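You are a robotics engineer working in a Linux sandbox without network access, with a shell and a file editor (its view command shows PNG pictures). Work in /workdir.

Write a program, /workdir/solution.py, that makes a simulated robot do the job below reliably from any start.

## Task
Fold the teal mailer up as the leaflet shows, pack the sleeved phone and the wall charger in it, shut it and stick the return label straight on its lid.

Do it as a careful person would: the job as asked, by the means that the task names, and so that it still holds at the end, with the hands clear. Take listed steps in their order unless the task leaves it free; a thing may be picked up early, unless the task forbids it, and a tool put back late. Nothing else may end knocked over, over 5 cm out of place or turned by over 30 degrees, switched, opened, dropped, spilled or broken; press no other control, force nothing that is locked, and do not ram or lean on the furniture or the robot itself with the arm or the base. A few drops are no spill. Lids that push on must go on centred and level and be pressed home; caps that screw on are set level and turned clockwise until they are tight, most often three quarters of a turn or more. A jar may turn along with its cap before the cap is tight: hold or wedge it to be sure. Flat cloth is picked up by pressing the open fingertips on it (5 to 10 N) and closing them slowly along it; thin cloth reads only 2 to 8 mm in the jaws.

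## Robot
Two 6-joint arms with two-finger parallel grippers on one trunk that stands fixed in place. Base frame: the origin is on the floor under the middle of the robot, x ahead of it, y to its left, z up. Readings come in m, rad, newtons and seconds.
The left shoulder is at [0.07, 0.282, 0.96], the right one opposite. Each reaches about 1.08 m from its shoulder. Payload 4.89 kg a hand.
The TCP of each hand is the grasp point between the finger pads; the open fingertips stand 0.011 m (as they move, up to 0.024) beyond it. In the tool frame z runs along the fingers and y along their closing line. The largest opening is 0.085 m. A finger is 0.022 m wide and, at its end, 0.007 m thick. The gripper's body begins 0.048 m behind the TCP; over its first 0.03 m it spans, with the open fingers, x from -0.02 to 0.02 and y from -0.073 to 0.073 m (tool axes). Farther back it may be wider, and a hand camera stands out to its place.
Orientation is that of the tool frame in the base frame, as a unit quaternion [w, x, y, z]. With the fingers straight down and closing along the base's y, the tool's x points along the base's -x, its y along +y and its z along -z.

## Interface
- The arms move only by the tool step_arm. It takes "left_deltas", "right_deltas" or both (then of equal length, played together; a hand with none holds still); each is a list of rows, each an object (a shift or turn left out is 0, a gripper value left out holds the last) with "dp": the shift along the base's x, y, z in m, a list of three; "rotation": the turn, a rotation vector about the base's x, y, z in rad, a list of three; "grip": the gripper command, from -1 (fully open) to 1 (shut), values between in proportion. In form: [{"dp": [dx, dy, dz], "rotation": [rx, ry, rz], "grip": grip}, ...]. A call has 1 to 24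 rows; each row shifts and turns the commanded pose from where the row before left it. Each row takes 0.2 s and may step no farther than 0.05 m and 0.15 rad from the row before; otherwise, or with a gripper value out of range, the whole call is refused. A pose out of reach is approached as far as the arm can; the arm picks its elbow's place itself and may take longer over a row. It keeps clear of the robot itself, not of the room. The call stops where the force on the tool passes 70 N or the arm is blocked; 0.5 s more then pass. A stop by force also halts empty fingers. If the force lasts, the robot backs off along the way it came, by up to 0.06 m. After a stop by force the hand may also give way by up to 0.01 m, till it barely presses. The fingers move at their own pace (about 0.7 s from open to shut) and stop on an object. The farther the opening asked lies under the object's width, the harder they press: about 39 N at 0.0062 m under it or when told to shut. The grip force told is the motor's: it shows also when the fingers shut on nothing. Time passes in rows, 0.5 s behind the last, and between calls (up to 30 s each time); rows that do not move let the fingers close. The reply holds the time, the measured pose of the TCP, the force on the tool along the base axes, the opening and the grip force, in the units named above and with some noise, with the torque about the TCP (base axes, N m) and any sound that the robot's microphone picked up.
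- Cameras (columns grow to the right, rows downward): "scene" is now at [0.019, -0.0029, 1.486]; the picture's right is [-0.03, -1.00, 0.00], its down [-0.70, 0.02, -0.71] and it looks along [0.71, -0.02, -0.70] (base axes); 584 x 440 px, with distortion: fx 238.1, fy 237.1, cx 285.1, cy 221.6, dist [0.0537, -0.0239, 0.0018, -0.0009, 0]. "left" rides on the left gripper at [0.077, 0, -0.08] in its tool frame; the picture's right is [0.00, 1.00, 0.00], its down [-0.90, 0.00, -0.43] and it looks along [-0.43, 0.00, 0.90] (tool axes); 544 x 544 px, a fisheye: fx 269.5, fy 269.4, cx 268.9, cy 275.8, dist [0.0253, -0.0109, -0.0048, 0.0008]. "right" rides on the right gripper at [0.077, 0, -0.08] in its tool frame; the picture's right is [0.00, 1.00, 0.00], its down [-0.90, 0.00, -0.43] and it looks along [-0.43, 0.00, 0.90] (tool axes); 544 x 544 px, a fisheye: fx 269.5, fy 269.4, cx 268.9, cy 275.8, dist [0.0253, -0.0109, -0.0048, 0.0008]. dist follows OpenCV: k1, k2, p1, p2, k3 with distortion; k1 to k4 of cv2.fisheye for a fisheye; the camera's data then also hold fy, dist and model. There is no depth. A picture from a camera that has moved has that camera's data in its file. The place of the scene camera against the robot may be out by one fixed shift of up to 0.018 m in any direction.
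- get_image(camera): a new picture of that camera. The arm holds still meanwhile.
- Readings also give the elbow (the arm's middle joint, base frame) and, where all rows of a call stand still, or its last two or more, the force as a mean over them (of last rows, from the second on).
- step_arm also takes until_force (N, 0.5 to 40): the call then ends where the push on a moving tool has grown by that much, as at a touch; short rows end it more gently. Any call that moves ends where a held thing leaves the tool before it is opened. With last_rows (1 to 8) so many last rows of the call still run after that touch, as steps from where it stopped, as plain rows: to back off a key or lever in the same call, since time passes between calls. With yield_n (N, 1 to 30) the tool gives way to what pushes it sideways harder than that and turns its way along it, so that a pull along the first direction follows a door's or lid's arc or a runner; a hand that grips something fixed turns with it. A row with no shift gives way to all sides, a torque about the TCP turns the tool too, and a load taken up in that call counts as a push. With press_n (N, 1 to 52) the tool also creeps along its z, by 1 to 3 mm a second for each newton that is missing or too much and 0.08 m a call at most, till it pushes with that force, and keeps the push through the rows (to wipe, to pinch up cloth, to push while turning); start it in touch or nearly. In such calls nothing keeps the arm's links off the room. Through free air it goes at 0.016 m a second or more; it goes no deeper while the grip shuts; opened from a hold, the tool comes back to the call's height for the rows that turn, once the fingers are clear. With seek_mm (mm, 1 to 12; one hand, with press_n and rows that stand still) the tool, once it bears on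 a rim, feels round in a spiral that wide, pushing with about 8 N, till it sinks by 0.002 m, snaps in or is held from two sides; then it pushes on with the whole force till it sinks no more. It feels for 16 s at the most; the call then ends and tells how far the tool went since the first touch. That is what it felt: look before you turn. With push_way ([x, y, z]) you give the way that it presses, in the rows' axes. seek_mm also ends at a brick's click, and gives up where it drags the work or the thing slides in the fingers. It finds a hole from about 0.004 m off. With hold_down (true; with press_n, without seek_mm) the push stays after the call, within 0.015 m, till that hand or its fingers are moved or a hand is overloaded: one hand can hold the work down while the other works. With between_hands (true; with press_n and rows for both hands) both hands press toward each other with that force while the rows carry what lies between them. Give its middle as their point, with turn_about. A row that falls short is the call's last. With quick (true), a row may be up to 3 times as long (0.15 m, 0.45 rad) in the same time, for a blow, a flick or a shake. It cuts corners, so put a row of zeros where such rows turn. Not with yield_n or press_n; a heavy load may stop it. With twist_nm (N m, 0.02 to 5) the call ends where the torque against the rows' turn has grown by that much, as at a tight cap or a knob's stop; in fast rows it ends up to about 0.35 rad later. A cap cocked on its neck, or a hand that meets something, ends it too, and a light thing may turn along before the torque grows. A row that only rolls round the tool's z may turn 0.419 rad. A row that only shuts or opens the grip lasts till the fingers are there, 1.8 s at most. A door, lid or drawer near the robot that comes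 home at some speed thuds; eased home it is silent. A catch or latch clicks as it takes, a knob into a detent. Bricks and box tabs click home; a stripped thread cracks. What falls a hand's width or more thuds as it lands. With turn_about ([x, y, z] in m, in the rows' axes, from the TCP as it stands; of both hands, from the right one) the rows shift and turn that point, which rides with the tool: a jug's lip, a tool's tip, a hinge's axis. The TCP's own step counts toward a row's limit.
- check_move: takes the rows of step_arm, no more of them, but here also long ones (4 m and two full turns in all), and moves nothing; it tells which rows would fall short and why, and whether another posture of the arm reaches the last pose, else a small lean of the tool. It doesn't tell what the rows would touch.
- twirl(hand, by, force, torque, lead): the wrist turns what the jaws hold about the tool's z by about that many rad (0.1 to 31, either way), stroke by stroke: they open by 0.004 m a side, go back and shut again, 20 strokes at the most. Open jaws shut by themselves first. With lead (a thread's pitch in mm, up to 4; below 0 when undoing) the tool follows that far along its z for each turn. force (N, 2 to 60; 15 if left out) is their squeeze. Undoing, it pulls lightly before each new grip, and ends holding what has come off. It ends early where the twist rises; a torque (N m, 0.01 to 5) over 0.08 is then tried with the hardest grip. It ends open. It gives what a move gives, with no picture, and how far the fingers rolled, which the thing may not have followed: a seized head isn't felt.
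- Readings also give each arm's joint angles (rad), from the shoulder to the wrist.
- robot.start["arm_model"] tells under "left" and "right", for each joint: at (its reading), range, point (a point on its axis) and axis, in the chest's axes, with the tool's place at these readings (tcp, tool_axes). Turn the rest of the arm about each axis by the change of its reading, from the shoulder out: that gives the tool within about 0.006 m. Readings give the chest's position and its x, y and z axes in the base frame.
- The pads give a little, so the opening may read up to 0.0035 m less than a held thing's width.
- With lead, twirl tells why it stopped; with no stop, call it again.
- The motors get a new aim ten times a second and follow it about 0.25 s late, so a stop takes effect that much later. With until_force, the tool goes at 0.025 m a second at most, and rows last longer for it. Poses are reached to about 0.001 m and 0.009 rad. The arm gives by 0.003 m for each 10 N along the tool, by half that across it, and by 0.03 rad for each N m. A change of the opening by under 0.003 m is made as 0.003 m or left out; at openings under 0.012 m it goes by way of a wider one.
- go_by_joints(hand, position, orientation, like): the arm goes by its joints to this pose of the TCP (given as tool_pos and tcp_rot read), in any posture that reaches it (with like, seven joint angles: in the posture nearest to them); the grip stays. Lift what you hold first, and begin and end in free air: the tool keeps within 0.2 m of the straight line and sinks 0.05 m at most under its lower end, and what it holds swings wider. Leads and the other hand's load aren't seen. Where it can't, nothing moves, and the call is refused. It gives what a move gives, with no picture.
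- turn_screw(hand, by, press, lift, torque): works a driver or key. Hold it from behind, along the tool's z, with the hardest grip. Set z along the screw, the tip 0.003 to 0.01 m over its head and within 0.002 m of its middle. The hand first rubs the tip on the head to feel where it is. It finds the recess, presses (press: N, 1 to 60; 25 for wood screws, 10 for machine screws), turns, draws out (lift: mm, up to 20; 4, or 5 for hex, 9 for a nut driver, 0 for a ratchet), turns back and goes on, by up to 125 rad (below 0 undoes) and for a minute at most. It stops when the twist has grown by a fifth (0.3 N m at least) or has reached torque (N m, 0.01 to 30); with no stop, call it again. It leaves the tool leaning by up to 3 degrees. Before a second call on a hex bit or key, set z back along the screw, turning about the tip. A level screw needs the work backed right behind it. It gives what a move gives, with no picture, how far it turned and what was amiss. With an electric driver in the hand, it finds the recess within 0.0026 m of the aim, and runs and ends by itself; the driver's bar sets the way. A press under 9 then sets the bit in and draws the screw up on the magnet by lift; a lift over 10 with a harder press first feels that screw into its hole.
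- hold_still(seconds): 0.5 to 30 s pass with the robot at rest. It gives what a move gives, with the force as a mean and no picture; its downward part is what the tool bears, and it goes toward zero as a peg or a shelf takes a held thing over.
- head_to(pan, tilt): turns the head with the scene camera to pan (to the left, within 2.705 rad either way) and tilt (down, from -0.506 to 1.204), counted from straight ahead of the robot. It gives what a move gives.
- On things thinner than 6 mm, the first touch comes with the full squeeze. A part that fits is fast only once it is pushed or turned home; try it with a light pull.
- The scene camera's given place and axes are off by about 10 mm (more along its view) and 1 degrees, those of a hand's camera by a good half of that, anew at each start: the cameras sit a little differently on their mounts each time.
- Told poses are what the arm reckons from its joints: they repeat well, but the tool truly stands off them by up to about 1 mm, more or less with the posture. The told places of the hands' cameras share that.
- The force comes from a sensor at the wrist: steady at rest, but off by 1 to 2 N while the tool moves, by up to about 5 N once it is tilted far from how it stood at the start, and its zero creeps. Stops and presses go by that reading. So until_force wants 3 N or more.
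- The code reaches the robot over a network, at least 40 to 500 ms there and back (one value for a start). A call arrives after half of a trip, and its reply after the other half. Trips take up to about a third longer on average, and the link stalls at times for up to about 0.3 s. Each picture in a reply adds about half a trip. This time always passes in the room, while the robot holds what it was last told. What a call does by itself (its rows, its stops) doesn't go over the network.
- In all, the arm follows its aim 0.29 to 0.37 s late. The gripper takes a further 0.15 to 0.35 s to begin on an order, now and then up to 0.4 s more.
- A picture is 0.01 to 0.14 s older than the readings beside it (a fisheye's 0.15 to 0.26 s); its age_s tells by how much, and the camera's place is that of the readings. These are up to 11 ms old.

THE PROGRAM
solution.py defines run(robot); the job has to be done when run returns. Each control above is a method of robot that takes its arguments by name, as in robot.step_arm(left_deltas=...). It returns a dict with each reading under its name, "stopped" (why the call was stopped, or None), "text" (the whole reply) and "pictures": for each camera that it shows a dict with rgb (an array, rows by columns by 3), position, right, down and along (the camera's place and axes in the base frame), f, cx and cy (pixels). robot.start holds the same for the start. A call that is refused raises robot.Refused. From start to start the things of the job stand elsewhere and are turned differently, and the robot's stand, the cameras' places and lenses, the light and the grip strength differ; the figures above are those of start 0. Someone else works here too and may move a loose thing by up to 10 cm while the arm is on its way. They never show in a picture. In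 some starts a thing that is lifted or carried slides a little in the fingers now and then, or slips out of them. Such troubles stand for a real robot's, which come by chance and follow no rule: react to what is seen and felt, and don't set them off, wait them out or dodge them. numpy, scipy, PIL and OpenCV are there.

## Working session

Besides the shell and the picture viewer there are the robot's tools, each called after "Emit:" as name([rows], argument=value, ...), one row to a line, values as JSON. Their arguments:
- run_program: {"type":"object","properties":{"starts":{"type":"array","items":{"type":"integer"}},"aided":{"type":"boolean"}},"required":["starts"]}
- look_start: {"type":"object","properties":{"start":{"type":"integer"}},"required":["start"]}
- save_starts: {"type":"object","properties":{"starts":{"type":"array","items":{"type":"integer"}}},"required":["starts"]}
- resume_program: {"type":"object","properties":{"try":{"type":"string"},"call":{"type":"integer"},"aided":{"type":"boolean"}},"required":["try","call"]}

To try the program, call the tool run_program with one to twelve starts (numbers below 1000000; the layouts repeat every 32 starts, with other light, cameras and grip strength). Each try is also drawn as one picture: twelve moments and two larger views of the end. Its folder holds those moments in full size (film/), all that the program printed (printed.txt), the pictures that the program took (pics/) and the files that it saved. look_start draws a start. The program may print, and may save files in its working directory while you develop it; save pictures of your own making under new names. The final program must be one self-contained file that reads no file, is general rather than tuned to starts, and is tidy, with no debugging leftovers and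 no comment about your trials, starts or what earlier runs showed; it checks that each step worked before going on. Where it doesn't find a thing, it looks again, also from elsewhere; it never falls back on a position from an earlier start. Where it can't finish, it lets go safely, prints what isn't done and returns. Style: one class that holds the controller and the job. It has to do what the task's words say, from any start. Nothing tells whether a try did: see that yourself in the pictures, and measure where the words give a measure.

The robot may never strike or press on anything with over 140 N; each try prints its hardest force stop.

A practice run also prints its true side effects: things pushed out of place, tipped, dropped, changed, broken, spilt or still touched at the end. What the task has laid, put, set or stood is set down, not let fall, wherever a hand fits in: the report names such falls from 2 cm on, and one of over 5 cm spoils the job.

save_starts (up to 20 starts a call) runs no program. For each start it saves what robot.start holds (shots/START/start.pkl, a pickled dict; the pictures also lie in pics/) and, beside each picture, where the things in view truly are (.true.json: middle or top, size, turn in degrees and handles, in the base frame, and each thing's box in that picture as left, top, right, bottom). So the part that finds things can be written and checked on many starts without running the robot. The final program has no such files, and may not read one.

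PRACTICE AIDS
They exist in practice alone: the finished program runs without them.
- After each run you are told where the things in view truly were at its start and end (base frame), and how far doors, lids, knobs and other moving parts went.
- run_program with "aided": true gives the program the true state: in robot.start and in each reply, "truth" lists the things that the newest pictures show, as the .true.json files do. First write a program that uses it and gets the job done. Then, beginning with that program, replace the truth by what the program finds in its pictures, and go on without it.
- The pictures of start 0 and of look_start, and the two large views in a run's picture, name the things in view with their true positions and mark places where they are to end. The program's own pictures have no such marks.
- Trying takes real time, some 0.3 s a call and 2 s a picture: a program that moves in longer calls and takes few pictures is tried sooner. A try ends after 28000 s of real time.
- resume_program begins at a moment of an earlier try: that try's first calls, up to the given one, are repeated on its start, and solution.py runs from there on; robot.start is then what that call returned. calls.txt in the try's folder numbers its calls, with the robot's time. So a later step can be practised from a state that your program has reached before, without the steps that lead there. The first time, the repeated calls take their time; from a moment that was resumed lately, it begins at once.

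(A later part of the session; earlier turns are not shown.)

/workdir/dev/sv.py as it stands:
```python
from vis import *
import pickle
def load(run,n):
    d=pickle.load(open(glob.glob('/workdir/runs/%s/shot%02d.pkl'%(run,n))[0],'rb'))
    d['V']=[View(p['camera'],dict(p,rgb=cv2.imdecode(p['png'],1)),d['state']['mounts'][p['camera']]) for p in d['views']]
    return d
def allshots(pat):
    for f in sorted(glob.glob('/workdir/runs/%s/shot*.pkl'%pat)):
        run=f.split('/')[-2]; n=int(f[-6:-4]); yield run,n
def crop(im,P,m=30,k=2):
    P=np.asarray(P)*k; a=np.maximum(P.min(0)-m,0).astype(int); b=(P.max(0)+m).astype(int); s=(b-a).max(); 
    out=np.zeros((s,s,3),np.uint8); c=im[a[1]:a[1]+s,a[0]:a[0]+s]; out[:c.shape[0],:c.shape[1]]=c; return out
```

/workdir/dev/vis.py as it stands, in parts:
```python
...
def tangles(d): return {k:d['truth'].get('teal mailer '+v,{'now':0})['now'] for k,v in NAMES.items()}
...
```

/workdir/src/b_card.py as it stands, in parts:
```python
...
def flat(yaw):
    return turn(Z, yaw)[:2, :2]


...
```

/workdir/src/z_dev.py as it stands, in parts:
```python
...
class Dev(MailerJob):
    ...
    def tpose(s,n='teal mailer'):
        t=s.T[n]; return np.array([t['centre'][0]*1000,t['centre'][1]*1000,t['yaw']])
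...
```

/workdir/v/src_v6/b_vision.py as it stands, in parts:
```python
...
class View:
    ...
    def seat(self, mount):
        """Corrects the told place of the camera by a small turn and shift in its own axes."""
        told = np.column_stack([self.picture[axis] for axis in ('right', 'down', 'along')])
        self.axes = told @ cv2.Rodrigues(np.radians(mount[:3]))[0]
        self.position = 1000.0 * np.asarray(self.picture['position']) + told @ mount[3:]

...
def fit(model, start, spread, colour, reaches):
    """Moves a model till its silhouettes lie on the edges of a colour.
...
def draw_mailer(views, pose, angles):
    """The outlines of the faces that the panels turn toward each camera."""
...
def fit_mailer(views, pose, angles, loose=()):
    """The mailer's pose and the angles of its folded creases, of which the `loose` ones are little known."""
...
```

Emit:
run_program(starts=[35,37,40,44])

```text
start 35: the program ran to its end; ended at 25 s after 18 calls; force stops 0; side effects: none; picture: runs/046_start35/film.png
truly, at the start (base frame, m): teal mailer middle [0.745, 0.011, 0.741], turned -126.0 degrees; sleeved phone middle [0.686, 0.223, 0.748], turned -85.0 degrees; teal mailer inside top [0.749, 0.009, 0.743], turned -126.0 degrees; wall charger middle [0.978, 0.27, 0.751], turned -154.0 degrees; return label middle [0.968, 0.191, 0.793], turned -110.0 degrees; teal mailer right inner wall middle [0.64, -0.137, 0.741], turned to 0.0 degrees (shut 90.0, open 0.0); teal mailer right wall top middle [0.658, -0.111, 0.741], turned to 0.0 degrees (shut 90.0, open 0.0); teal mailer right front ear middle [0.617, -0.03, 0.741], turned to -0.0 degrees (shut 90.0, open 0.0); teal mailer right outer wall middle [0.677, -0.084, 0.741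], turned to -0.0 degrees (shut 90.0, open 0.0); teal mailer right back ear middle [0.748, -0.123, 0.741], turned to 0.0 degrees (shut 90.0, open 0.0); orange silicone pad middle [0.707, 0.473, 0.753], turned -90.0 degrees; teal mailer front wall middle [0.679, 0.058, 0.741], turned to 0.0 degrees (shut 90.0, open 0.0); teal mailer right lid wing middle [0.82, -0.163, 0.741], turned to 0.0 degrees (shut 90.0, open 0.0); pressure plate middle [0.795, 0.473, 0.755], turned -90.0 degrees; teal mailer back wall middle [0.812, -0.036, 0.741], turned to -0.0 degrees (shut 90.0, open 0.0); brass thumb nut middle [0.717, 0.574, 0.748], turned -90.0 degrees
truly, at the end (base frame, m): teal mailer middle [0.745, 0.011, 0.741], turned -126.0 degrees; sleeved phone middle [0.686, 0.223, 0.748], turned -85.0 degrees; teal mailer inside top [0.749, 0.009, 0.743], turned -126.0 degrees; wall charger middle [0.978, 0.27, 0.751], turned -154.0 degrees; return label middle [0.968, 0.191, 0.793], turned -110.0 degrees; teal mailer left outer wall middle [0.814, 0.107, 0.741], turned to -0.0 degrees (shut 90.0, open 0.0); teal mailer back wall middle [0.812, -0.036, 0.741], turned to -0.0 degrees (shut 90.0, open 0.0); teal mailer left back ear middle [0.873, 0.052, 0.741], turned to 0.0 degrees (shut 90.0, open 0.0); teal mailer front wall middle [0.679, 0.058, 0.741], turned to 0.0 degrees (shut 90.0, open 0.0); teal mailer left wall top middle [0.833, 0.133, 0.741], turned to 0.0 degrees (shut 90.0, open 0.0); teal mailer left front ear middle [0.743, 0.145, 0.741], turned to -0.0 degrees (shut 90.0, open 0.0); teal mailer right lid wing middle [0.82, -0.163, 0.741], turned to 0.0 degrees (shut 90.0, open 0.0); teal mailer right back ear middle [0.748, -0.123, 0.741], turned to 0.0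 degrees (shut 90.0, open 0.0); teal mailer left inner wall middle [0.851, 0.159, 0.741], turned to 0.0 degrees (shut 90.0, open 0.0); teal mailer right inner wall middle [0.64, -0.137, 0.741], turned to 0.0 degrees (shut 90.0, open 0.0); teal mailer right wall top middle [0.658, -0.111, 0.741], turned to 0.0 degrees (shut 90.0, open 0.0)
truly, parts that move: teal mailer right inner wall turns from 90 (shut) to 0 (open) degrees: 0 at the start, 0 to 0 on the way, 0 at the end; teal mailer right wall top turns from 90 (shut) to 0 (open) degrees: 0 at the start, 0 to 0 on the way, 0 at the end; teal mailer right front ear turns from 90 (shut) to 0 (open) degrees: -0 at the start, -0 to -0 on the way, -0 at the end; teal mailer right outer wall turns from 90 (shut) to 0 (open) degrees: -0 at the start, -0 to -0 on the way, -0 at the end; teal mailer right back ear turns from 90 (shut) to 0 (open) degrees: 0 at the start, 0 to 0 on the way, 0 at the end; teal mailer front wall turns from 90 (shut) to 0 (open) degrees: 0 at the start, 0 to 0 on the way, 0 at the end; teal mailer right lid wing turns from 90 (shut) to 0 (open) degrees: 0 at the start, 0 to 0 on the way, 0 at the end; teal mailer back wall turns from 90 (shut) to 0 (open) degrees: -0 at the start, -0 to -0 on the way, -0 at the end

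start 37: the program ran to its end; ended at 21 s after 18 calls; force stops 0; side effects: none; picture: runs/046_start37/film.png
truly, at the start (base frame, m): teal mailer middle [0.738, -0.127, 0.741], turned -103.0 degrees; sleeved phone middle [0.803, 0.147, 0.748], turned -35.0 degrees; teal mailer inside top [0.742, -0.128, 0.743], turned -103.0 degrees; wall charger middle [0.957, 0.114, 0.751], turned -109.0 degrees; return label middle [0.922, 0.01, 0.793], turned -88.0 degrees; teal mailer right front ear middle [0.636, -0.214, 0.741], turned to -0.0 degrees (shut 90.0, open 0.0); teal mailer right outer wall middle [0.712, -0.241, 0.741], turned to -0.0 degrees (shut 90.0, open 0.0); teal mailer right wall top middle [0.705, -0.273, 0.741], turned to 0.0 degrees (shut 90.0, open 0.0); teal mailer front wall middle [0.659, -0.109, 0.741], turned to 0.0 degrees (shut 90.0, open 0.0); teal mailer right inner wall middle [0.697, -0.304, 0.741], turned to 0.0 degrees (shut 90.0, open 0.0); orange silicone pad middle [0.707, 0.323, 0.753], turned -90.0 degrees; teal mailer right back ear middle [0.792, -0.25, 0.741], turned to 0.0 degrees (shut 90.0, open 0.0); pressure plate middle [0.795, 0.323, 0.755], turned -90.0 degrees; teal mailer back wall middle [0.817, -0.145, 0.741], turned to -0.0 degrees (shut 90.0, open 0.0); teal mailer left front ear middle [0.684, -0.004, 0.741], turned to -0.0 degrees (shut 90.0, open 0.0); grey press parts mat middle [0.811, 0.323, 0.745], turned -90.0 degrees
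truly, at the end (base frame, m): teal mailer middle [0.738, -0.127, 0.741], turned -103.0 degrees; sleeved phone middle [0.803, 0.147, 0.748], turned -35.0 degrees; teal mailer inside top [0.742, -0.128, 0.743], turned -103.0 degrees; wall charger middle [0.957, 0.114, 0.751], turned -109.0 degrees; return label middle [0.922, 0.01, 0.793], turned -88.0 degrees; teal mailer left back ear middle [0.84, -0.039, 0.741], turned to 0.0 degrees (shut 90.0, open 0.0); teal mailer left outer wall middle [0.764, -0.012, 0.741], turned to -0.0 degrees (shut 90.0, open 0.0); teal mailer left wall top middle [0.771, 0.019, 0.741], turned to 0.0 degrees (shut 90.0, open 0.0); teal mailer right back ear middle [0.792, -0.25, 0.741], turned to 0.0 degrees (shut 90.0, open 0.0); teal mailer right inner wall middle [0.697, -0.304, 0.741], turned to 0.0 degrees (shut 90.0, open 0.0); steel label block middle [0.939, 0.01, 0.766], turned -88.0 degrees; teal mailer right wall top middle [0.705, -0.273, 0.741], turned to 0.0 degrees (shut 90.0, open 0.0); teal mailer left inner wall middle [0.778, 0.05, 0.741], turned to 0.0 degrees (shut 90.0, open 0.0); teal mailer right outer wall middle [0.712, -0.241, 0.741], turned to -0.0 degrees (shut 90.0, open 0.0); teal mailer right lid wing middle [0.874, -0.258, 0.741], turned to 0.0 degrees (shut 90.0, open 0.0); teal mailer left lid wing middle [0.917, -0.067, 0.741], turned to 0.0 degrees (shut 90.0, open 0.0)
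truly, parts that move: teal mailer right front ear turns from 90 (shut) to 0 (open) degrees: -0 at the start, -0 to -0 on the way, -0 at the end; teal mailer right outer wall turns from 90 (shut) to 0 (open) degrees: -0 at the start, -0 to -0 on the way, -0 at the end; teal mailer right wall top turns from 90 (shut) to 0 (open) degrees: 0 at the start, 0 to 0 on the way, 0 at the end; teal mailer front wall turns from 90 (shut) to 0 (open) degrees: 0 at the start, 0 to 0 on the way, 0 at the end; teal mailer right inner wall turns from 90 (shut) to 0 (open) degrees: 0 at the start, 0 to 0 on the way, 0 at the end; teal mailer right back ear turns from 90 (shut) to 0 (open) degrees: 0 at the start, 0 to 0 on the way, 0 at the end; teal mailer back wall turns from 90 (shut) to 0 (open) degrees: -0 at the start, -0 to -0 on the way, -0 at the end; teal mailer left front ear turns from 90 (shut) to 0 (open) degrees: -0 at the start, -0 to -0 on the way, -0 at the end

start 40: the program ran to its end; ended at 26 s after 18 calls; force stops 0; side effects: none; picture: runs/046_start40/film.png
truly, at the start (base frame, m): teal mailer middle [0.72, -0.27, 0.741], turned -94.0 degrees; sleeved phone middle [0.81, 0.065, 0.748], turned -161.0 degrees; teal mailer inside top [0.724, -0.27, 0.743], turned -94.0 degrees; wall charger middle [0.975, 0.013, 0.751], turned 94.0 degrees; return label middle [0.871, -0.057, 0.793], turned -62.0 degrees; teal mailer right front ear middle [0.632, -0.371, 0.741], turned to -0.0 degrees (shut 90.0, open 0.0); teal mailer right wall top middle [0.708, -0.419, 0.741], turned to 0.0 degrees (shut 90.0, open 0.0); teal mailer right outer wall middle [0.711, -0.387, 0.741], turned to -0.0 degrees (shut 90.0, open 0.0); teal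 mailer right inner wall middle [0.706, -0.451, 0.741], turned to 0.0 degrees (shut 90.0, open 0.0); teal mailer right back ear middle [0.791, -0.383, 0.741], turned to 0.0 degrees (shut 90.0, open 0.0); teal mailer front wall middle [0.639, -0.264, 0.741], turned to 0.0 degrees (shut 90.0, open 0.0); teal mailer back wall middle [0.801, -0.276, 0.741], turned to -0.0 degrees (shut 90.0, open 0.0); teal mailer right lid wing middle [0.874, -0.38, 0.741], turned to 0.0 degrees (shut 90.0, open 0.0); orange silicone pad middle [0.657, 0.273, 0.753], turned -90.0 degrees; teal mailer left front ear middle [0.648, -0.156, 0.741], turned to -0.0 degrees (shut 90.0, open 0.0); teal mailer lid middle [0.881, -0.282, 0.741], turned to -0.0 degrees (shut 90.0, open 0.0)
truly, at the end (base frame, m): teal mailer middle [0.72, -0.27, 0.741], turned -94.0 degrees; sleeved phone middle [0.81, 0.065, 0.748], turned -161.0 degrees; teal mailer inside top [0.724, -0.27, 0.743], turned -94.0 degrees; wall charger middle [0.975, 0.013, 0.751], turned 94.0 degrees; return label middle [0.871, -0.057, 0.793], turned -62.0 degrees; steel label block middle [0.886, -0.049, 0.766], turned -62.0 degrees; teal mailer right wall top middle [0.708, -0.419, 0.741], turned to 0.0 degrees (shut 90.0, open 0.0); teal mailer right inner wall middle [0.706, -0.451, 0.741], turned to 0.0 degrees (shut 90.0, open 0.0); teal mailer left inner wall middle [0.733, -0.089, 0.741], turned to 0.0 degrees (shut 90.0, open 0.0); teal mailer right outer wall middle [0.711, -0.387, 0.741], turned to -0.0 degrees (shut 90.0, open 0.0); teal mailer right back ear middle [0.791, -0.383, 0.741], turned to 0.0 degrees (shut 90.0, open 0.0); teal mailer left wall top middle [0.731, -0.12, 0.741], turned to 0.0 degrees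 (shut 90.0, open 0.0); teal mailer left back ear middle [0.808, -0.168, 0.741], turned to 0.0 degrees (shut 90.0, open 0.0); teal mailer left outer wall middle [0.729, -0.153, 0.741], turned to -0.0 degrees (shut 90.0, open 0.0); teal mailer right front ear middle [0.632, -0.371, 0.741], turned to -0.0 degrees (shut 90.0, open 0.0); teal mailer right lid wing middle [0.874, -0.38, 0.741], turned to 0.0 degrees (shut 90.0, open 0.0)
truly, parts that move: teal mailer right front ear turns from 90 (shut) to 0 (open) degrees: -0 at the start, -0 to -0 on the way, -0 at the end; teal mailer right wall top turns from 90 (shut) to 0 (open) degrees: 0 at the start, 0 to 0 on the way, 0 at the end; teal mailer right outer wall turns from 90 (shut) to 0 (open) degrees: -0 at the start, -0 to -0 on the way, -0 at the end; teal mailer right inner wall turns from 90 (shut) to 0 (open) degrees: 0 at the start, 0 to 0 on the way, 0 at the end; teal mailer right back ear turns from 90 (shut) to 0 (open) degrees: 0 at the start, 0 to 0 on the way, 0 at the end; teal mailer front wall turns from 90 (shut) to 0 (open) degrees: 0 at the start, 0 to 0 on the way, 0 at the end; teal mailer back wall turns from 90 (shut) to 0 (open) degrees: -0 at the start, -0 to -0 on the way, -0 at the end; teal mailer right lid wing turns from 90 (shut) to 0 (open) degrees: 0 at the start, 0 to 0 on the way, 0 at the end

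start 44: the program ran to its end; ended at 20 s after 18 calls; force stops 0; side effects: none; picture: runs/046_start44/film.png
truly, at the start (base frame, m): teal mailer middle [0.785, -0.129, 0.741], turned -107.0 degrees; sleeved phone middle [0.754, 0.195, 0.748], turned 70.0 degrees; teal mailer inside top [0.789, -0.13, 0.743], turned -107.0 degrees; wall charger middle [0.876, 0.13, 0.751], turned -40.0 degrees; return label middle [0.913, 0.03, 0.793], turned -129.0 degrees; orange silicone pad middle [0.707, 0.373, 0.753], turned -90.0 degrees; pressure plate middle [0.795, 0.373, 0.755], turned -90.0 degrees; teal mailer right front ear middle [0.677, -0.209, 0.741], turned to -0.0 degrees (shut 90.0, open 0.0); brass thumb nut middle [0.717, 0.474, 0.748], turned -90.0 degrees; grey press parts mat middle [0.811, 0.373, 0.745], turned -90.0 degrees; teal mailer front wall middle [0.707, -0.105, 0.741], turned to 0.0 degrees (shut 90.0, open 0.0); teal mailer right outer wall middle [0.751, -0.242, 0.741], turned to -0.0 degrees (shut 90.0, open 0.0); teal mailer right wall top middle [0.741, -0.273, 0.741], turned to 0.0 degrees (shut 90.0, open 0.0); teal mailer right inner wall middle [0.732, -0.303, 0.741], turned to 0.0 degrees (shut 90.0, open 0.0); brass thumb nut middle [0.717, 0.528, 0.748], turned -90.0 degrees; red clamp bar middle [0.875, 0.373, 0.755], turned -90.0 degrees
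truly, at the end (base frame, m): teal mailer middle [0.785, -0.129, 0.741], turned -107.0 degrees; sleeved phone middle [0.754, 0.195, 0.748], turned 70.0 degrees; teal mailer inside top [0.789, -0.13, 0.743], turned -107.0 degrees; wall charger middle [0.876, 0.13, 0.751], turned -40.0 degrees; return label middle [0.913, 0.03, 0.793], turned -129.0 degrees; teal mailer left outer wall middle [0.82, -0.017, 0.741], turned to -0.0 degrees (shut 90.0, open 0.0); teal mailer right inner wall middle [0.732, -0.303, 0.741], turned to 0.0 degrees (shut 90.0, open 0.0); teal mailer right wall top middle [0.741, -0.273, 0.741], turned to 0.0 degrees (shut 90.0, open 0.0); teal mailer left wall top middle [0.829, 0.014, 0.741], turned to 0.0 degrees (shut 90.0, open 0.0); teal mailer left front ear middle [0.74, -0.003, 0.741], turned to -0.0 degrees (shut 90.0, open 0.0); steel label block middle [0.926, 0.02, 0.766], turned -129.0 degrees; teal mailer right outer wall middle [0.751, -0.242, 0.741], turned to -0.0 degrees (shut 90.0, open 0.0); teal mailer left inner wall middle [0.838, 0.044, 0.741], turned to 0.0 degrees (shut 90.0, open 0.0); teal mailer right back ear middle [0.83, -0.256, 0.741], turned to 0.0 degrees (shut 90.0, open 0.0); teal mailer left back ear middle [0.893, -0.05, 0.741], turned to 0.0 degrees (shut 90.0, open 0.0); teal mailer front wall middle [0.707, -0.105, 0.741], turned to 0.0 degrees (shut 90.0, open 0.0)
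truly, parts that move: teal mailer right front ear turns from 90 (shut) to 0 (open) degrees: -0 at the start, -0 to -0 on the way, -0 at the end; teal mailer front wall turns from 90 (shut) to 0 (open) degrees: 0 at the start, 0 to 0 on the way, 0 at the end; teal mailer right outer wall turns from 90 (shut) to 0 (open) degrees: -0 at the start, -0 to -0 on the way, -0 at the end; teal mailer right wall top turns from 90 (shut) to 0 (open) degrees: 0 at the start, 0 to 0 on the way, 0 at the end; teal mailer right inner wall turns from 90 (shut) to 0 (open) degrees: 0 at the start, 0 to 0 on the way, 0 at the end; teal mailer right back ear turns from 90 (shut) to 0 (open) degrees: 0 at the start, 0 to 0 on the way, 0 at the end; teal mailer left front ear turns from 90 (shut) to 0 (open) degrees: -0 at the start, -0 to -0 on the way, -0 at the end; teal mailer left wall top turns from 90 (shut) to 0 (open) degrees: 0 at the start, 0 to 0 on the way, 0 at the end
```

```bash
cd /workdir/dev; cat > v9.py <<'E'
from sv import *
def calib(views,pose,spread=(.5,5),reaches=(20,14,8,5,3,2)):
    def model(values):
        for view in views: view.seat(values[3:9] if view.camera=='left' else values[9:])
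        return draw_mailer(views,values[:3],{})
    return fit(model,[*pose,*np.zeros(12)],[20,20,10]+([spread[0]]*3+[spread[1]]*3)*2,teal,reaches)
if __name__=='__main__':
  for s in (35,37,40,44):
    tm=pickle.load(open('/workdir/v/tm_045_start%d.pkl'%s,'rb')); m=pickle.load(open('/workdir/runs/046_start%d/mounts.pkl'%s,'rb'))
    print(s,m['left']-tm[:6],m['right']-tm[6:],open('/workdir/runs/046_start%d/log.txt'%s).read().strip()[:34])
    d=load('046_start%d'%s,1); v,q=calib(d['V'],d['state']['pose'],(.6,9),(20,14,8,5,3,2,2,2)); print('  ',(v[3:]-tm)[:6],(v[3:]-tm)[6:],'%.2f'%q)
    d=load('045_start%d'%s,1); v,q=calib(d['V'],d['state']['pose'],(.6,9),(20,14,8,5,3,2,2,2)); print('  old views',(v[3:]-tm)[:6],(v[3:]-tm)[6:],'%.2f'%q)
E
python3 v9.py
```

```text
35 [ 0.1  0.3 -0.  -2.6  0.9  0.7] [ 0.2  0.3 -0.  -2.1  1.5  1.2] saw survey q0.98 [lrlrlrlr] None  
   [ 0.1  0.3 -0.  -2.6  0.9  0.7] [ 0.2  0.3 -0.  -1.9  1.5  1.1] 0.98
  old views [ 0.1  0.4  0.2 -3.8  0.9  0.9] [ 0.1  0.1  0.1 -1.3  0.9  1. ] 0.98
37 [ 0.4  0.5  0.1 -3.7  2.6 -0.3] [ 0.2  0.  -0.  -0.1  1.1 -0.7] saw survey q0.97 [lrlrlrlr] None  
   [ 0.4  0.5  0.1 -3.8  2.7 -0.3] [ 0.2  0.  -0.  -0.3  1.  -0.7] 0.97
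  old views [ 0.1  0.6  0.2 -5.4  0.2 -0.6] [ 0.2 -0.   0.  -0.   1.2 -0.6] 0.97
40 [ 0.4  0.1  0.1 -1.3  2.9  0.4] [ 0.2 -0.1  0.1 -0.3  2.  -0.3] saw survey q0.90 [lrlrlrlr] None  
   [ 0.4  0.2 -0.  -1.6  3.2  0.6] [ 0.3 -0.   0.  -0.6  2.2  0.1] 0.91
  old views [ 0.   0.6 -0.1 -4.8 -0.6 -0.3] [ 0.5  0.2 -0.2 -1.4  3.8  0.6] 0.95
44 [-0.2 -0.  -0.2  1.8 -0.8 -0.5] [ 0.2  0.2 -0.1 -0.9  2.   0.9] saw survey q0.95 [lrlrlrlr] None  
   [-0.2  0.  -0.3  1.7 -0.9 -0.6] [ 0.2  0.3 -0.1 -1.2  2.   1. ] 0.95
  old views [-0.2 -0.2 -0.3  2.9 -1.7 -0.1] [ 0.1  0.1 -0.1 -0.6  0.8  0.4] 0.93
```

```bash
cd /workdir/dev; cat > /tmp/e.py <<'E'
import sys; sys.path.insert(0,'/workdir/dev')
from sv import *
for s in (35,37,40,44):
    rn='045_start%d'%s; tm=pickle.load(open('/workdir/v/tm_%s.pkl'%rn,'rb')); m=pickle.load(open('/workdir/runs/046_start%d/mounts.pkl'%s,'rb'))
    D=[load(rn,n) for _,n in allshots(rn)]; D=[d for d in D if d['tag']=='mailer' and d['state']['angles']][::2]
    for name,M in (('old',D[0]['state']['mounts']),('new',m),('true',dict(left=tm[:6],right=tm[6:]))):
        E={1:[],2:[]}
        for d in D:
            for v in d['V']: v.seat(M[v.camera])
            tp=tpose(d); A=tangles(d); p,a,q=fit_mailer(d['V'],tp,{k:A[k] for k in d['state']['angles']},[])
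            if q>.6: E[len(d['V'])].append([*((p-tp)[:2]@flat(tp[2])),p[2]-tp[2],q*10])
        print(s,name,*['%d cam mean %s'%(k,np.mean(e,0)) for k,e in E.items()],flush=True)
E
python3 /tmp/e.py
```

```text
35 old 1 cam mean [-0.3  0.6 -0.1  8. ] 2 cam mean [ 1.3  0.2 -0.2  8.5]
35 new 1 cam mean [-0.3  0.7 -0.   8. ] 2 cam mean [1.1 0.6 0.1 8.8]
35 true 1 cam mean [-0.2  0.1 -0.3  8.1] 2 cam mean [-0.1  0.2 -0.1  9.1]
37 old 1 cam mean [-0.1 -0.6  0.   7.6] 2 cam mean [ 1.4 -1.1 -0.1  8. ]
37 new 1 cam mean [ 0.1 -0.3 -0.   7.5] 2 cam mean [ 1.1 -0.8 -0.   8.2]
37 true 1 cam mean [-0.6  0.1 -0.1  7.6] 2 cam mean [ 0.2 -0.2 -0.   8.4]
40 old 1 cam mean [-0.1  0.6  0.4  7.2] 2 cam mean [1.6 0.2 0.3 7.1]
40 new 1 cam mean [ 0.1  0.9 -0.   7.3] 2 cam mean [0.6 1.6 0.2 7.8]
40 true 1 cam mean [-0.4  0.  -0.   7.5] 2 cam mean [-0.   1.3  0.3  7.9]
44 old 1 cam mean [-1.4  0.   0.2  7.5] 2 cam mean [-1.6  0.4  0.1  8.1]
44 new 1 cam mean [-1.7  0.3  0.4  7.5] 2 cam mean [-1.6  0.7  0.1  8.1]
44 true 1 cam mean [-1.  -0.3  0.1  7.5] 2 cam mean [-0.2  0.1  0.1  7.6]
```

```bash
cd /workdir; for f in runs/045_*/log.txt; do grep -B4 "held label" $f | grep saw | sed -E 's/ +saw //; s/shot[0-9]+//' | tr '\n' '|' | cut -c1-230; echo; done; grep -h " shut:" runs/045_*/log.txt | sed -E 's/.*(Lid=[0-9-]+).* r\(/\1 r(/' | tr '\n' ' '; echo; for f in runs/045_*/log.txt; do awk '/--- pack the phone/{exit} /(phone|charg|label)\(/' $f | cut -c1-140; done; grep -h "let go" -A4 runs/045_*/log.txt | grep -o "phone([^)]*)" | tr '\n' ' '; echo; grep -h "saw phone" runs/045_*/log.txt | awk '{print $3}' | sort | head -5 | tr '\n' ' '; grep -h -A1 "wing over" runs/045_*/log.txt | grep -o "Lid=[-0-9]* [lr]W=[0-9]*" | tr '\n' ';'
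```

```text
mailer q0.80 [r] err [-0.6  0.4] 0.1  |mailer q0.77 [r] err [-0.8  0.5] 0.0 |held label q0.97 [r] [-2.4  0.2  0. ]|

mailer q0.68 [r] err [ 0.1 -1.4] -0.1  |mailer q0.67 [r] err [ 0.1 -1.4] -0.1 |mailer q0.71 [r] err [-0.2 -1.5] -0.1 |mailer q0.69 [r] err [-0.  -1.4] -0.2 |held label q0.91 [r] [-0.3  0.1 -0.1]|

mailer q0.69 [r] err [-0.5  0.9] -0.4  |mailer q0.73 [r] err [-0.4  1. ] -0.5 |mailer q0.67 [r] err [-0.3  2.2] -1.5 |mailer q0.69 [r] err [-0.3  1.2] -0.7 |held label q0.83 [r] [-1.9  0.7 -0.8]|

mailer q0.75 [r] err [-1.  -1.2] -0.6  |mailer q0.72 [r] err [-1.1 -1.2] -0.6 |mailer q0.75 [r] err [-1.  -1.2] -0.6 |mailer q0.72 [r] err [-1.1 -1.2] -0.6 |held label q0.86 [r] [-2.4 -2.4 -0.6]|

mailer q0.72 [r] err [-1.2 -0.7] -0.1  |mailer q0.70 [r] err [-1.1 -0.6] -0.1 |mailer q0.72 [r] err [-1.2 -0.7] -0.1 |mailer q0.70 [r] err [-1.1 -0.6] -0.1 |held label q0.86 [r] [ 1.4 -2.1 -0.6]|

mailer q0.80 [r] err [-1.5 -0.8] 0.1  |mailer q0.78 [r] err [-1.7 -0.8] 0.2 |held label q0.94 [r] [-2.5 -1.6  0.7]|

mailer q0.74 [r] err [-0.4 -0.8] 0.2  |mailer q0.71 [r] err [-0.3 -0.8] 0.2 |mailer q0.74 [r] err [-0.4 -0.8] 0.2 |mailer q0.71 [r] err [-0.3 -0.8] 0.2 |held label q0.90 [r] [-0.4  0.6 -0. ]|

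mailer q0.70 [r] err [-1.5 -0.1] 0.2  |mailer q0.68 [r] err [-1.5 -0. ] 0.2 |mailer q0.72 [r] err [-1.8 -0.2] 0.2 |mailer q0.68 [r] err [-1.6 -0.1] 0.2 |held label q0.91 [r] [-3.2 -1.3 -0.2]|

247.7 #101 shut: rI=109 rT=71 rFE=90 rO=90 rBE=90 box(1 1 y0 t0) l(-16 5 7)F(-3 -3 26)w0 r(85 -2 20)F(1 2 -4)w10 304.7 #123 shut: lFE=90 lT=72 lI=108 box(-2 1 y1 t0) l(-87 -3 21)F(1 1 0)w9 r(19 6 6)F(-0 -5 28)w0 Lid=92 r(-1 -50 50)F(0 -1 6)w56 227.8 #101 shut: rFE=90 rT=70 rI=110 box(-0 2 y0 t0) l(-19 6 6)F(0 -4 25)w0 r(85 -4 19)F(-7 0 -3)w9 282.0 #124 shut: lT=71 lI=109 box(-1 2 y0 t0) l(-86 -3 18)F(5 -1 -5)w9 r(21 5 6)F(-1 -6 32)w0 Lid=92 r(-1 -49 50)F(0 -0 5)w56 262.8 #102 shut: rFE=90 rT=71 rI=109 box(1 0 y0 t0) l(-16 2 6)F(3 0 24)w0 r(86 -4 20)F(-2 -1 0)w10 321.4 #124 shut: lFE=90 lI=109 lT=71 box(-1 2 y0 t0) l(-86 -3 18)F(6 2 -5)w9 r(20 5 6)F(-1 -3 30)w0 Lid=92 r(0 -49 50)F(1 -0 6)w56 238.2 #101 shut: rT=69 rI=111 box(1 1 y-0 t0) l(-19 6 6)F(-1 -2 22)w0 r(87 -3 18)F(-3 1 -8)w9 292.3 #123 shut: lI=109 lT=71 box(1 0 y0 t0) l(-84 -3 17)F(5 3 -4)w10 r(22 5 6)F(-1 -4 28)w0 Lid=92 r(-0 -49 50)F(-0 -0 6)w56 226.4 #102 shut: rFE=90 rT=71 rI=109 box(1 0 y-1 t0) l(-20 6 6)F(-3 -1 25)w0 r(87 -3 20)F(0 -2 -4)w9 288.9 #135 shut: lT=72 lI=108 box(1 0 y-0 t0) l(-85 -3 19)F(5 2 -4)w9 r(20 6 6)F(-2 -5 29)w0 Lid=92 r(0 -49 50)F(-0 -1 4)w56 238.9 #110 shut: rFE=90 rI=110 rT=70 B=84 box(1 1 y1 t0) l(-19 5 6)F(-2 -4 25)w0 r(86 -2 18)F(-3 2 -8)w9 291.1 #132 shut: lT=70 lI=110 box(0 0 y0 t0) l(-84 -3 16)F(11 3 -6)w9 r(20 6 6)F(-0 -4 29)w0 Lid=92 r(0 -48 50)F(2 -1 7)w56 246.6 #101 shut: rT=70 rI=110 rFE=90 box(-0 1 y0 t0) l(-19 6 6)F(-0 -1 23)w0 r(85 -3 20)F(-3 2 -4)w9 303.6 #123 shut: lI=109 lT=71 box(0 0 y0 t0) l(-85 -2 19)F(8 4 -6)w10 r(21 6 6)F(-0 -3 32)w0 Lid=92 r(-0 -50 51)F(1 1 7)w56 259.3 #125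 shut: F=87 rT=70 rI=110 box(1 -0 y-0 t0) l(-18 4 6)F(-3 -4 22)w0 r(86 -3 19)F(0 2 -6)w9 311.9 #147 shut: lT=71 lI=110 box(-0 0 y-0 t0) l(-85 -4 17)F(5 2 -6)w9 r(21 5 6)F(1 -5 28)w0 Lid=92 r(-1 -49 51)F(1 0 6)w56 
phone(3 3 11 y-0 t0) phone(1 2 11 y-0 t0) phone(3 3 11 y179 t0) phone(-0 2 11 y180 t0) phone(4 1 11 y0 t0) phone(0 3 11 y-180 t0) phone(4 3 11 y180 t0) phone(1 2 11 y179 t0) 
q0.76 q0.77 q0.79 q0.81 q0.88 Lid=-40 lW=172;Lid=-38 lW=172;Lid=-37 lW=172;Lid=-41 lW=172;
```

```bash
cd /workdir; ls; ls src dev v | head -120; wc -l src/*; cat dev/build.py
```

```text
dev
pics
runs
shots
solution.py
src
start0
v
dev:
an.py
base0.py
base1.py
build.py
cam.py
clear.py
ds.py
flt.py
geo.py
kin.py
layouts.py
lf.py
lsim.py
lt.py
mont.py
q.py
sh.sh
sv.py
t1.py
t2.py
t3.py
t4.py
t5.py
t6.py
t7.py
top.py
v1.py
v2.py
v3.py
v4.py
v5.py
v6.py
v7.py
v8.py
v9.py
vis.py

src:
a_head.py
b_card.py
b_vision.py
c_motion.py
c_views.py
d_align.py
e_fold.py
f_pack.py
g_label.py
z_dev.py

v:
a.png
a0.png
a15.png
a7.png
b.png
b2.py
body.py
e_fold_v1.py
k0
l.txt
mosaic.npy
mosaic.png
mounts.pkl
o0.txt
o1.txt
o11.txt
o15.txt
o16.txt
o2.txt
p_draw_the_mailer_onto_the_table.pkl
p_find_the_blank.pkl
p_find_the_phone,_the_label_and_the_charger.pkl
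p_fold_the_back_wall_up.pkl
p_fold_the_front_wall_up.pkl
p_fold_the_left_ears_in.pkl
p_fold_the_left_wing.pkl
p_fold_the_right_ears_in.pkl
p_fold_the_right_wing.pkl
p_fold_the_tuck_flap.pkl
p_lay_the_label_on_the_lid.pkl
p_lock_the_left_wall.pkl
p_lock_the_right_wall.pkl
p_lower_the_lid.pkl
p_pack_the_charger.pkl
p_pack_the_phone.pkl
p_raise_the_left_wall.pkl
p_raise_the_right_wall.pkl
p_shut_the_lid.pkl
p_stand_the_walls_upright.pkl
s1.pkl
s1_0.pkl
s1_11.pkl
s1_15.pkl
s1_16.pkl
s1_7.pkl
s2_0.pkl
s2_11.pkl
s2_15.pkl
s2_16.pkl
s2_7.pkl
s3.pkl
s3_0.pkl
src_v2
src_v3
src_v4
src_v5
src_v6
states.pkl
tm_045_start35.pkl
tm_045_start37.pkl
tm_045_start40.pkl
tm_045_start41.pkl
tm_045_start44.pkl
tm_045_start48.pkl
tm_045_start51.pkl
tm_045_start79.pkl
   95 src/a_head.py
   78 src/b_card.py
  313 src/b_vision.py
  179 src/c_motion.py
  115 src/c_views.py
   90 src/d_align.py
  316 src/e_fold.py
  238 src/f_pack.py
  114 src/g_label.py
   90 src/z_dev.py
 1628 total
"""build.py: solution.py = src/* + the run() body read from stdin (dev runs)"""
import sys,glob
body=sys.stdin.read()
code=''.join(open(f).read() for f in sorted(glob.glob('/workdir/src/*.py')))
open('/workdir/solution.py','w').write(code+'\n\n'+body)
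compile(code+'\n\n'+body,'s','exec')
```

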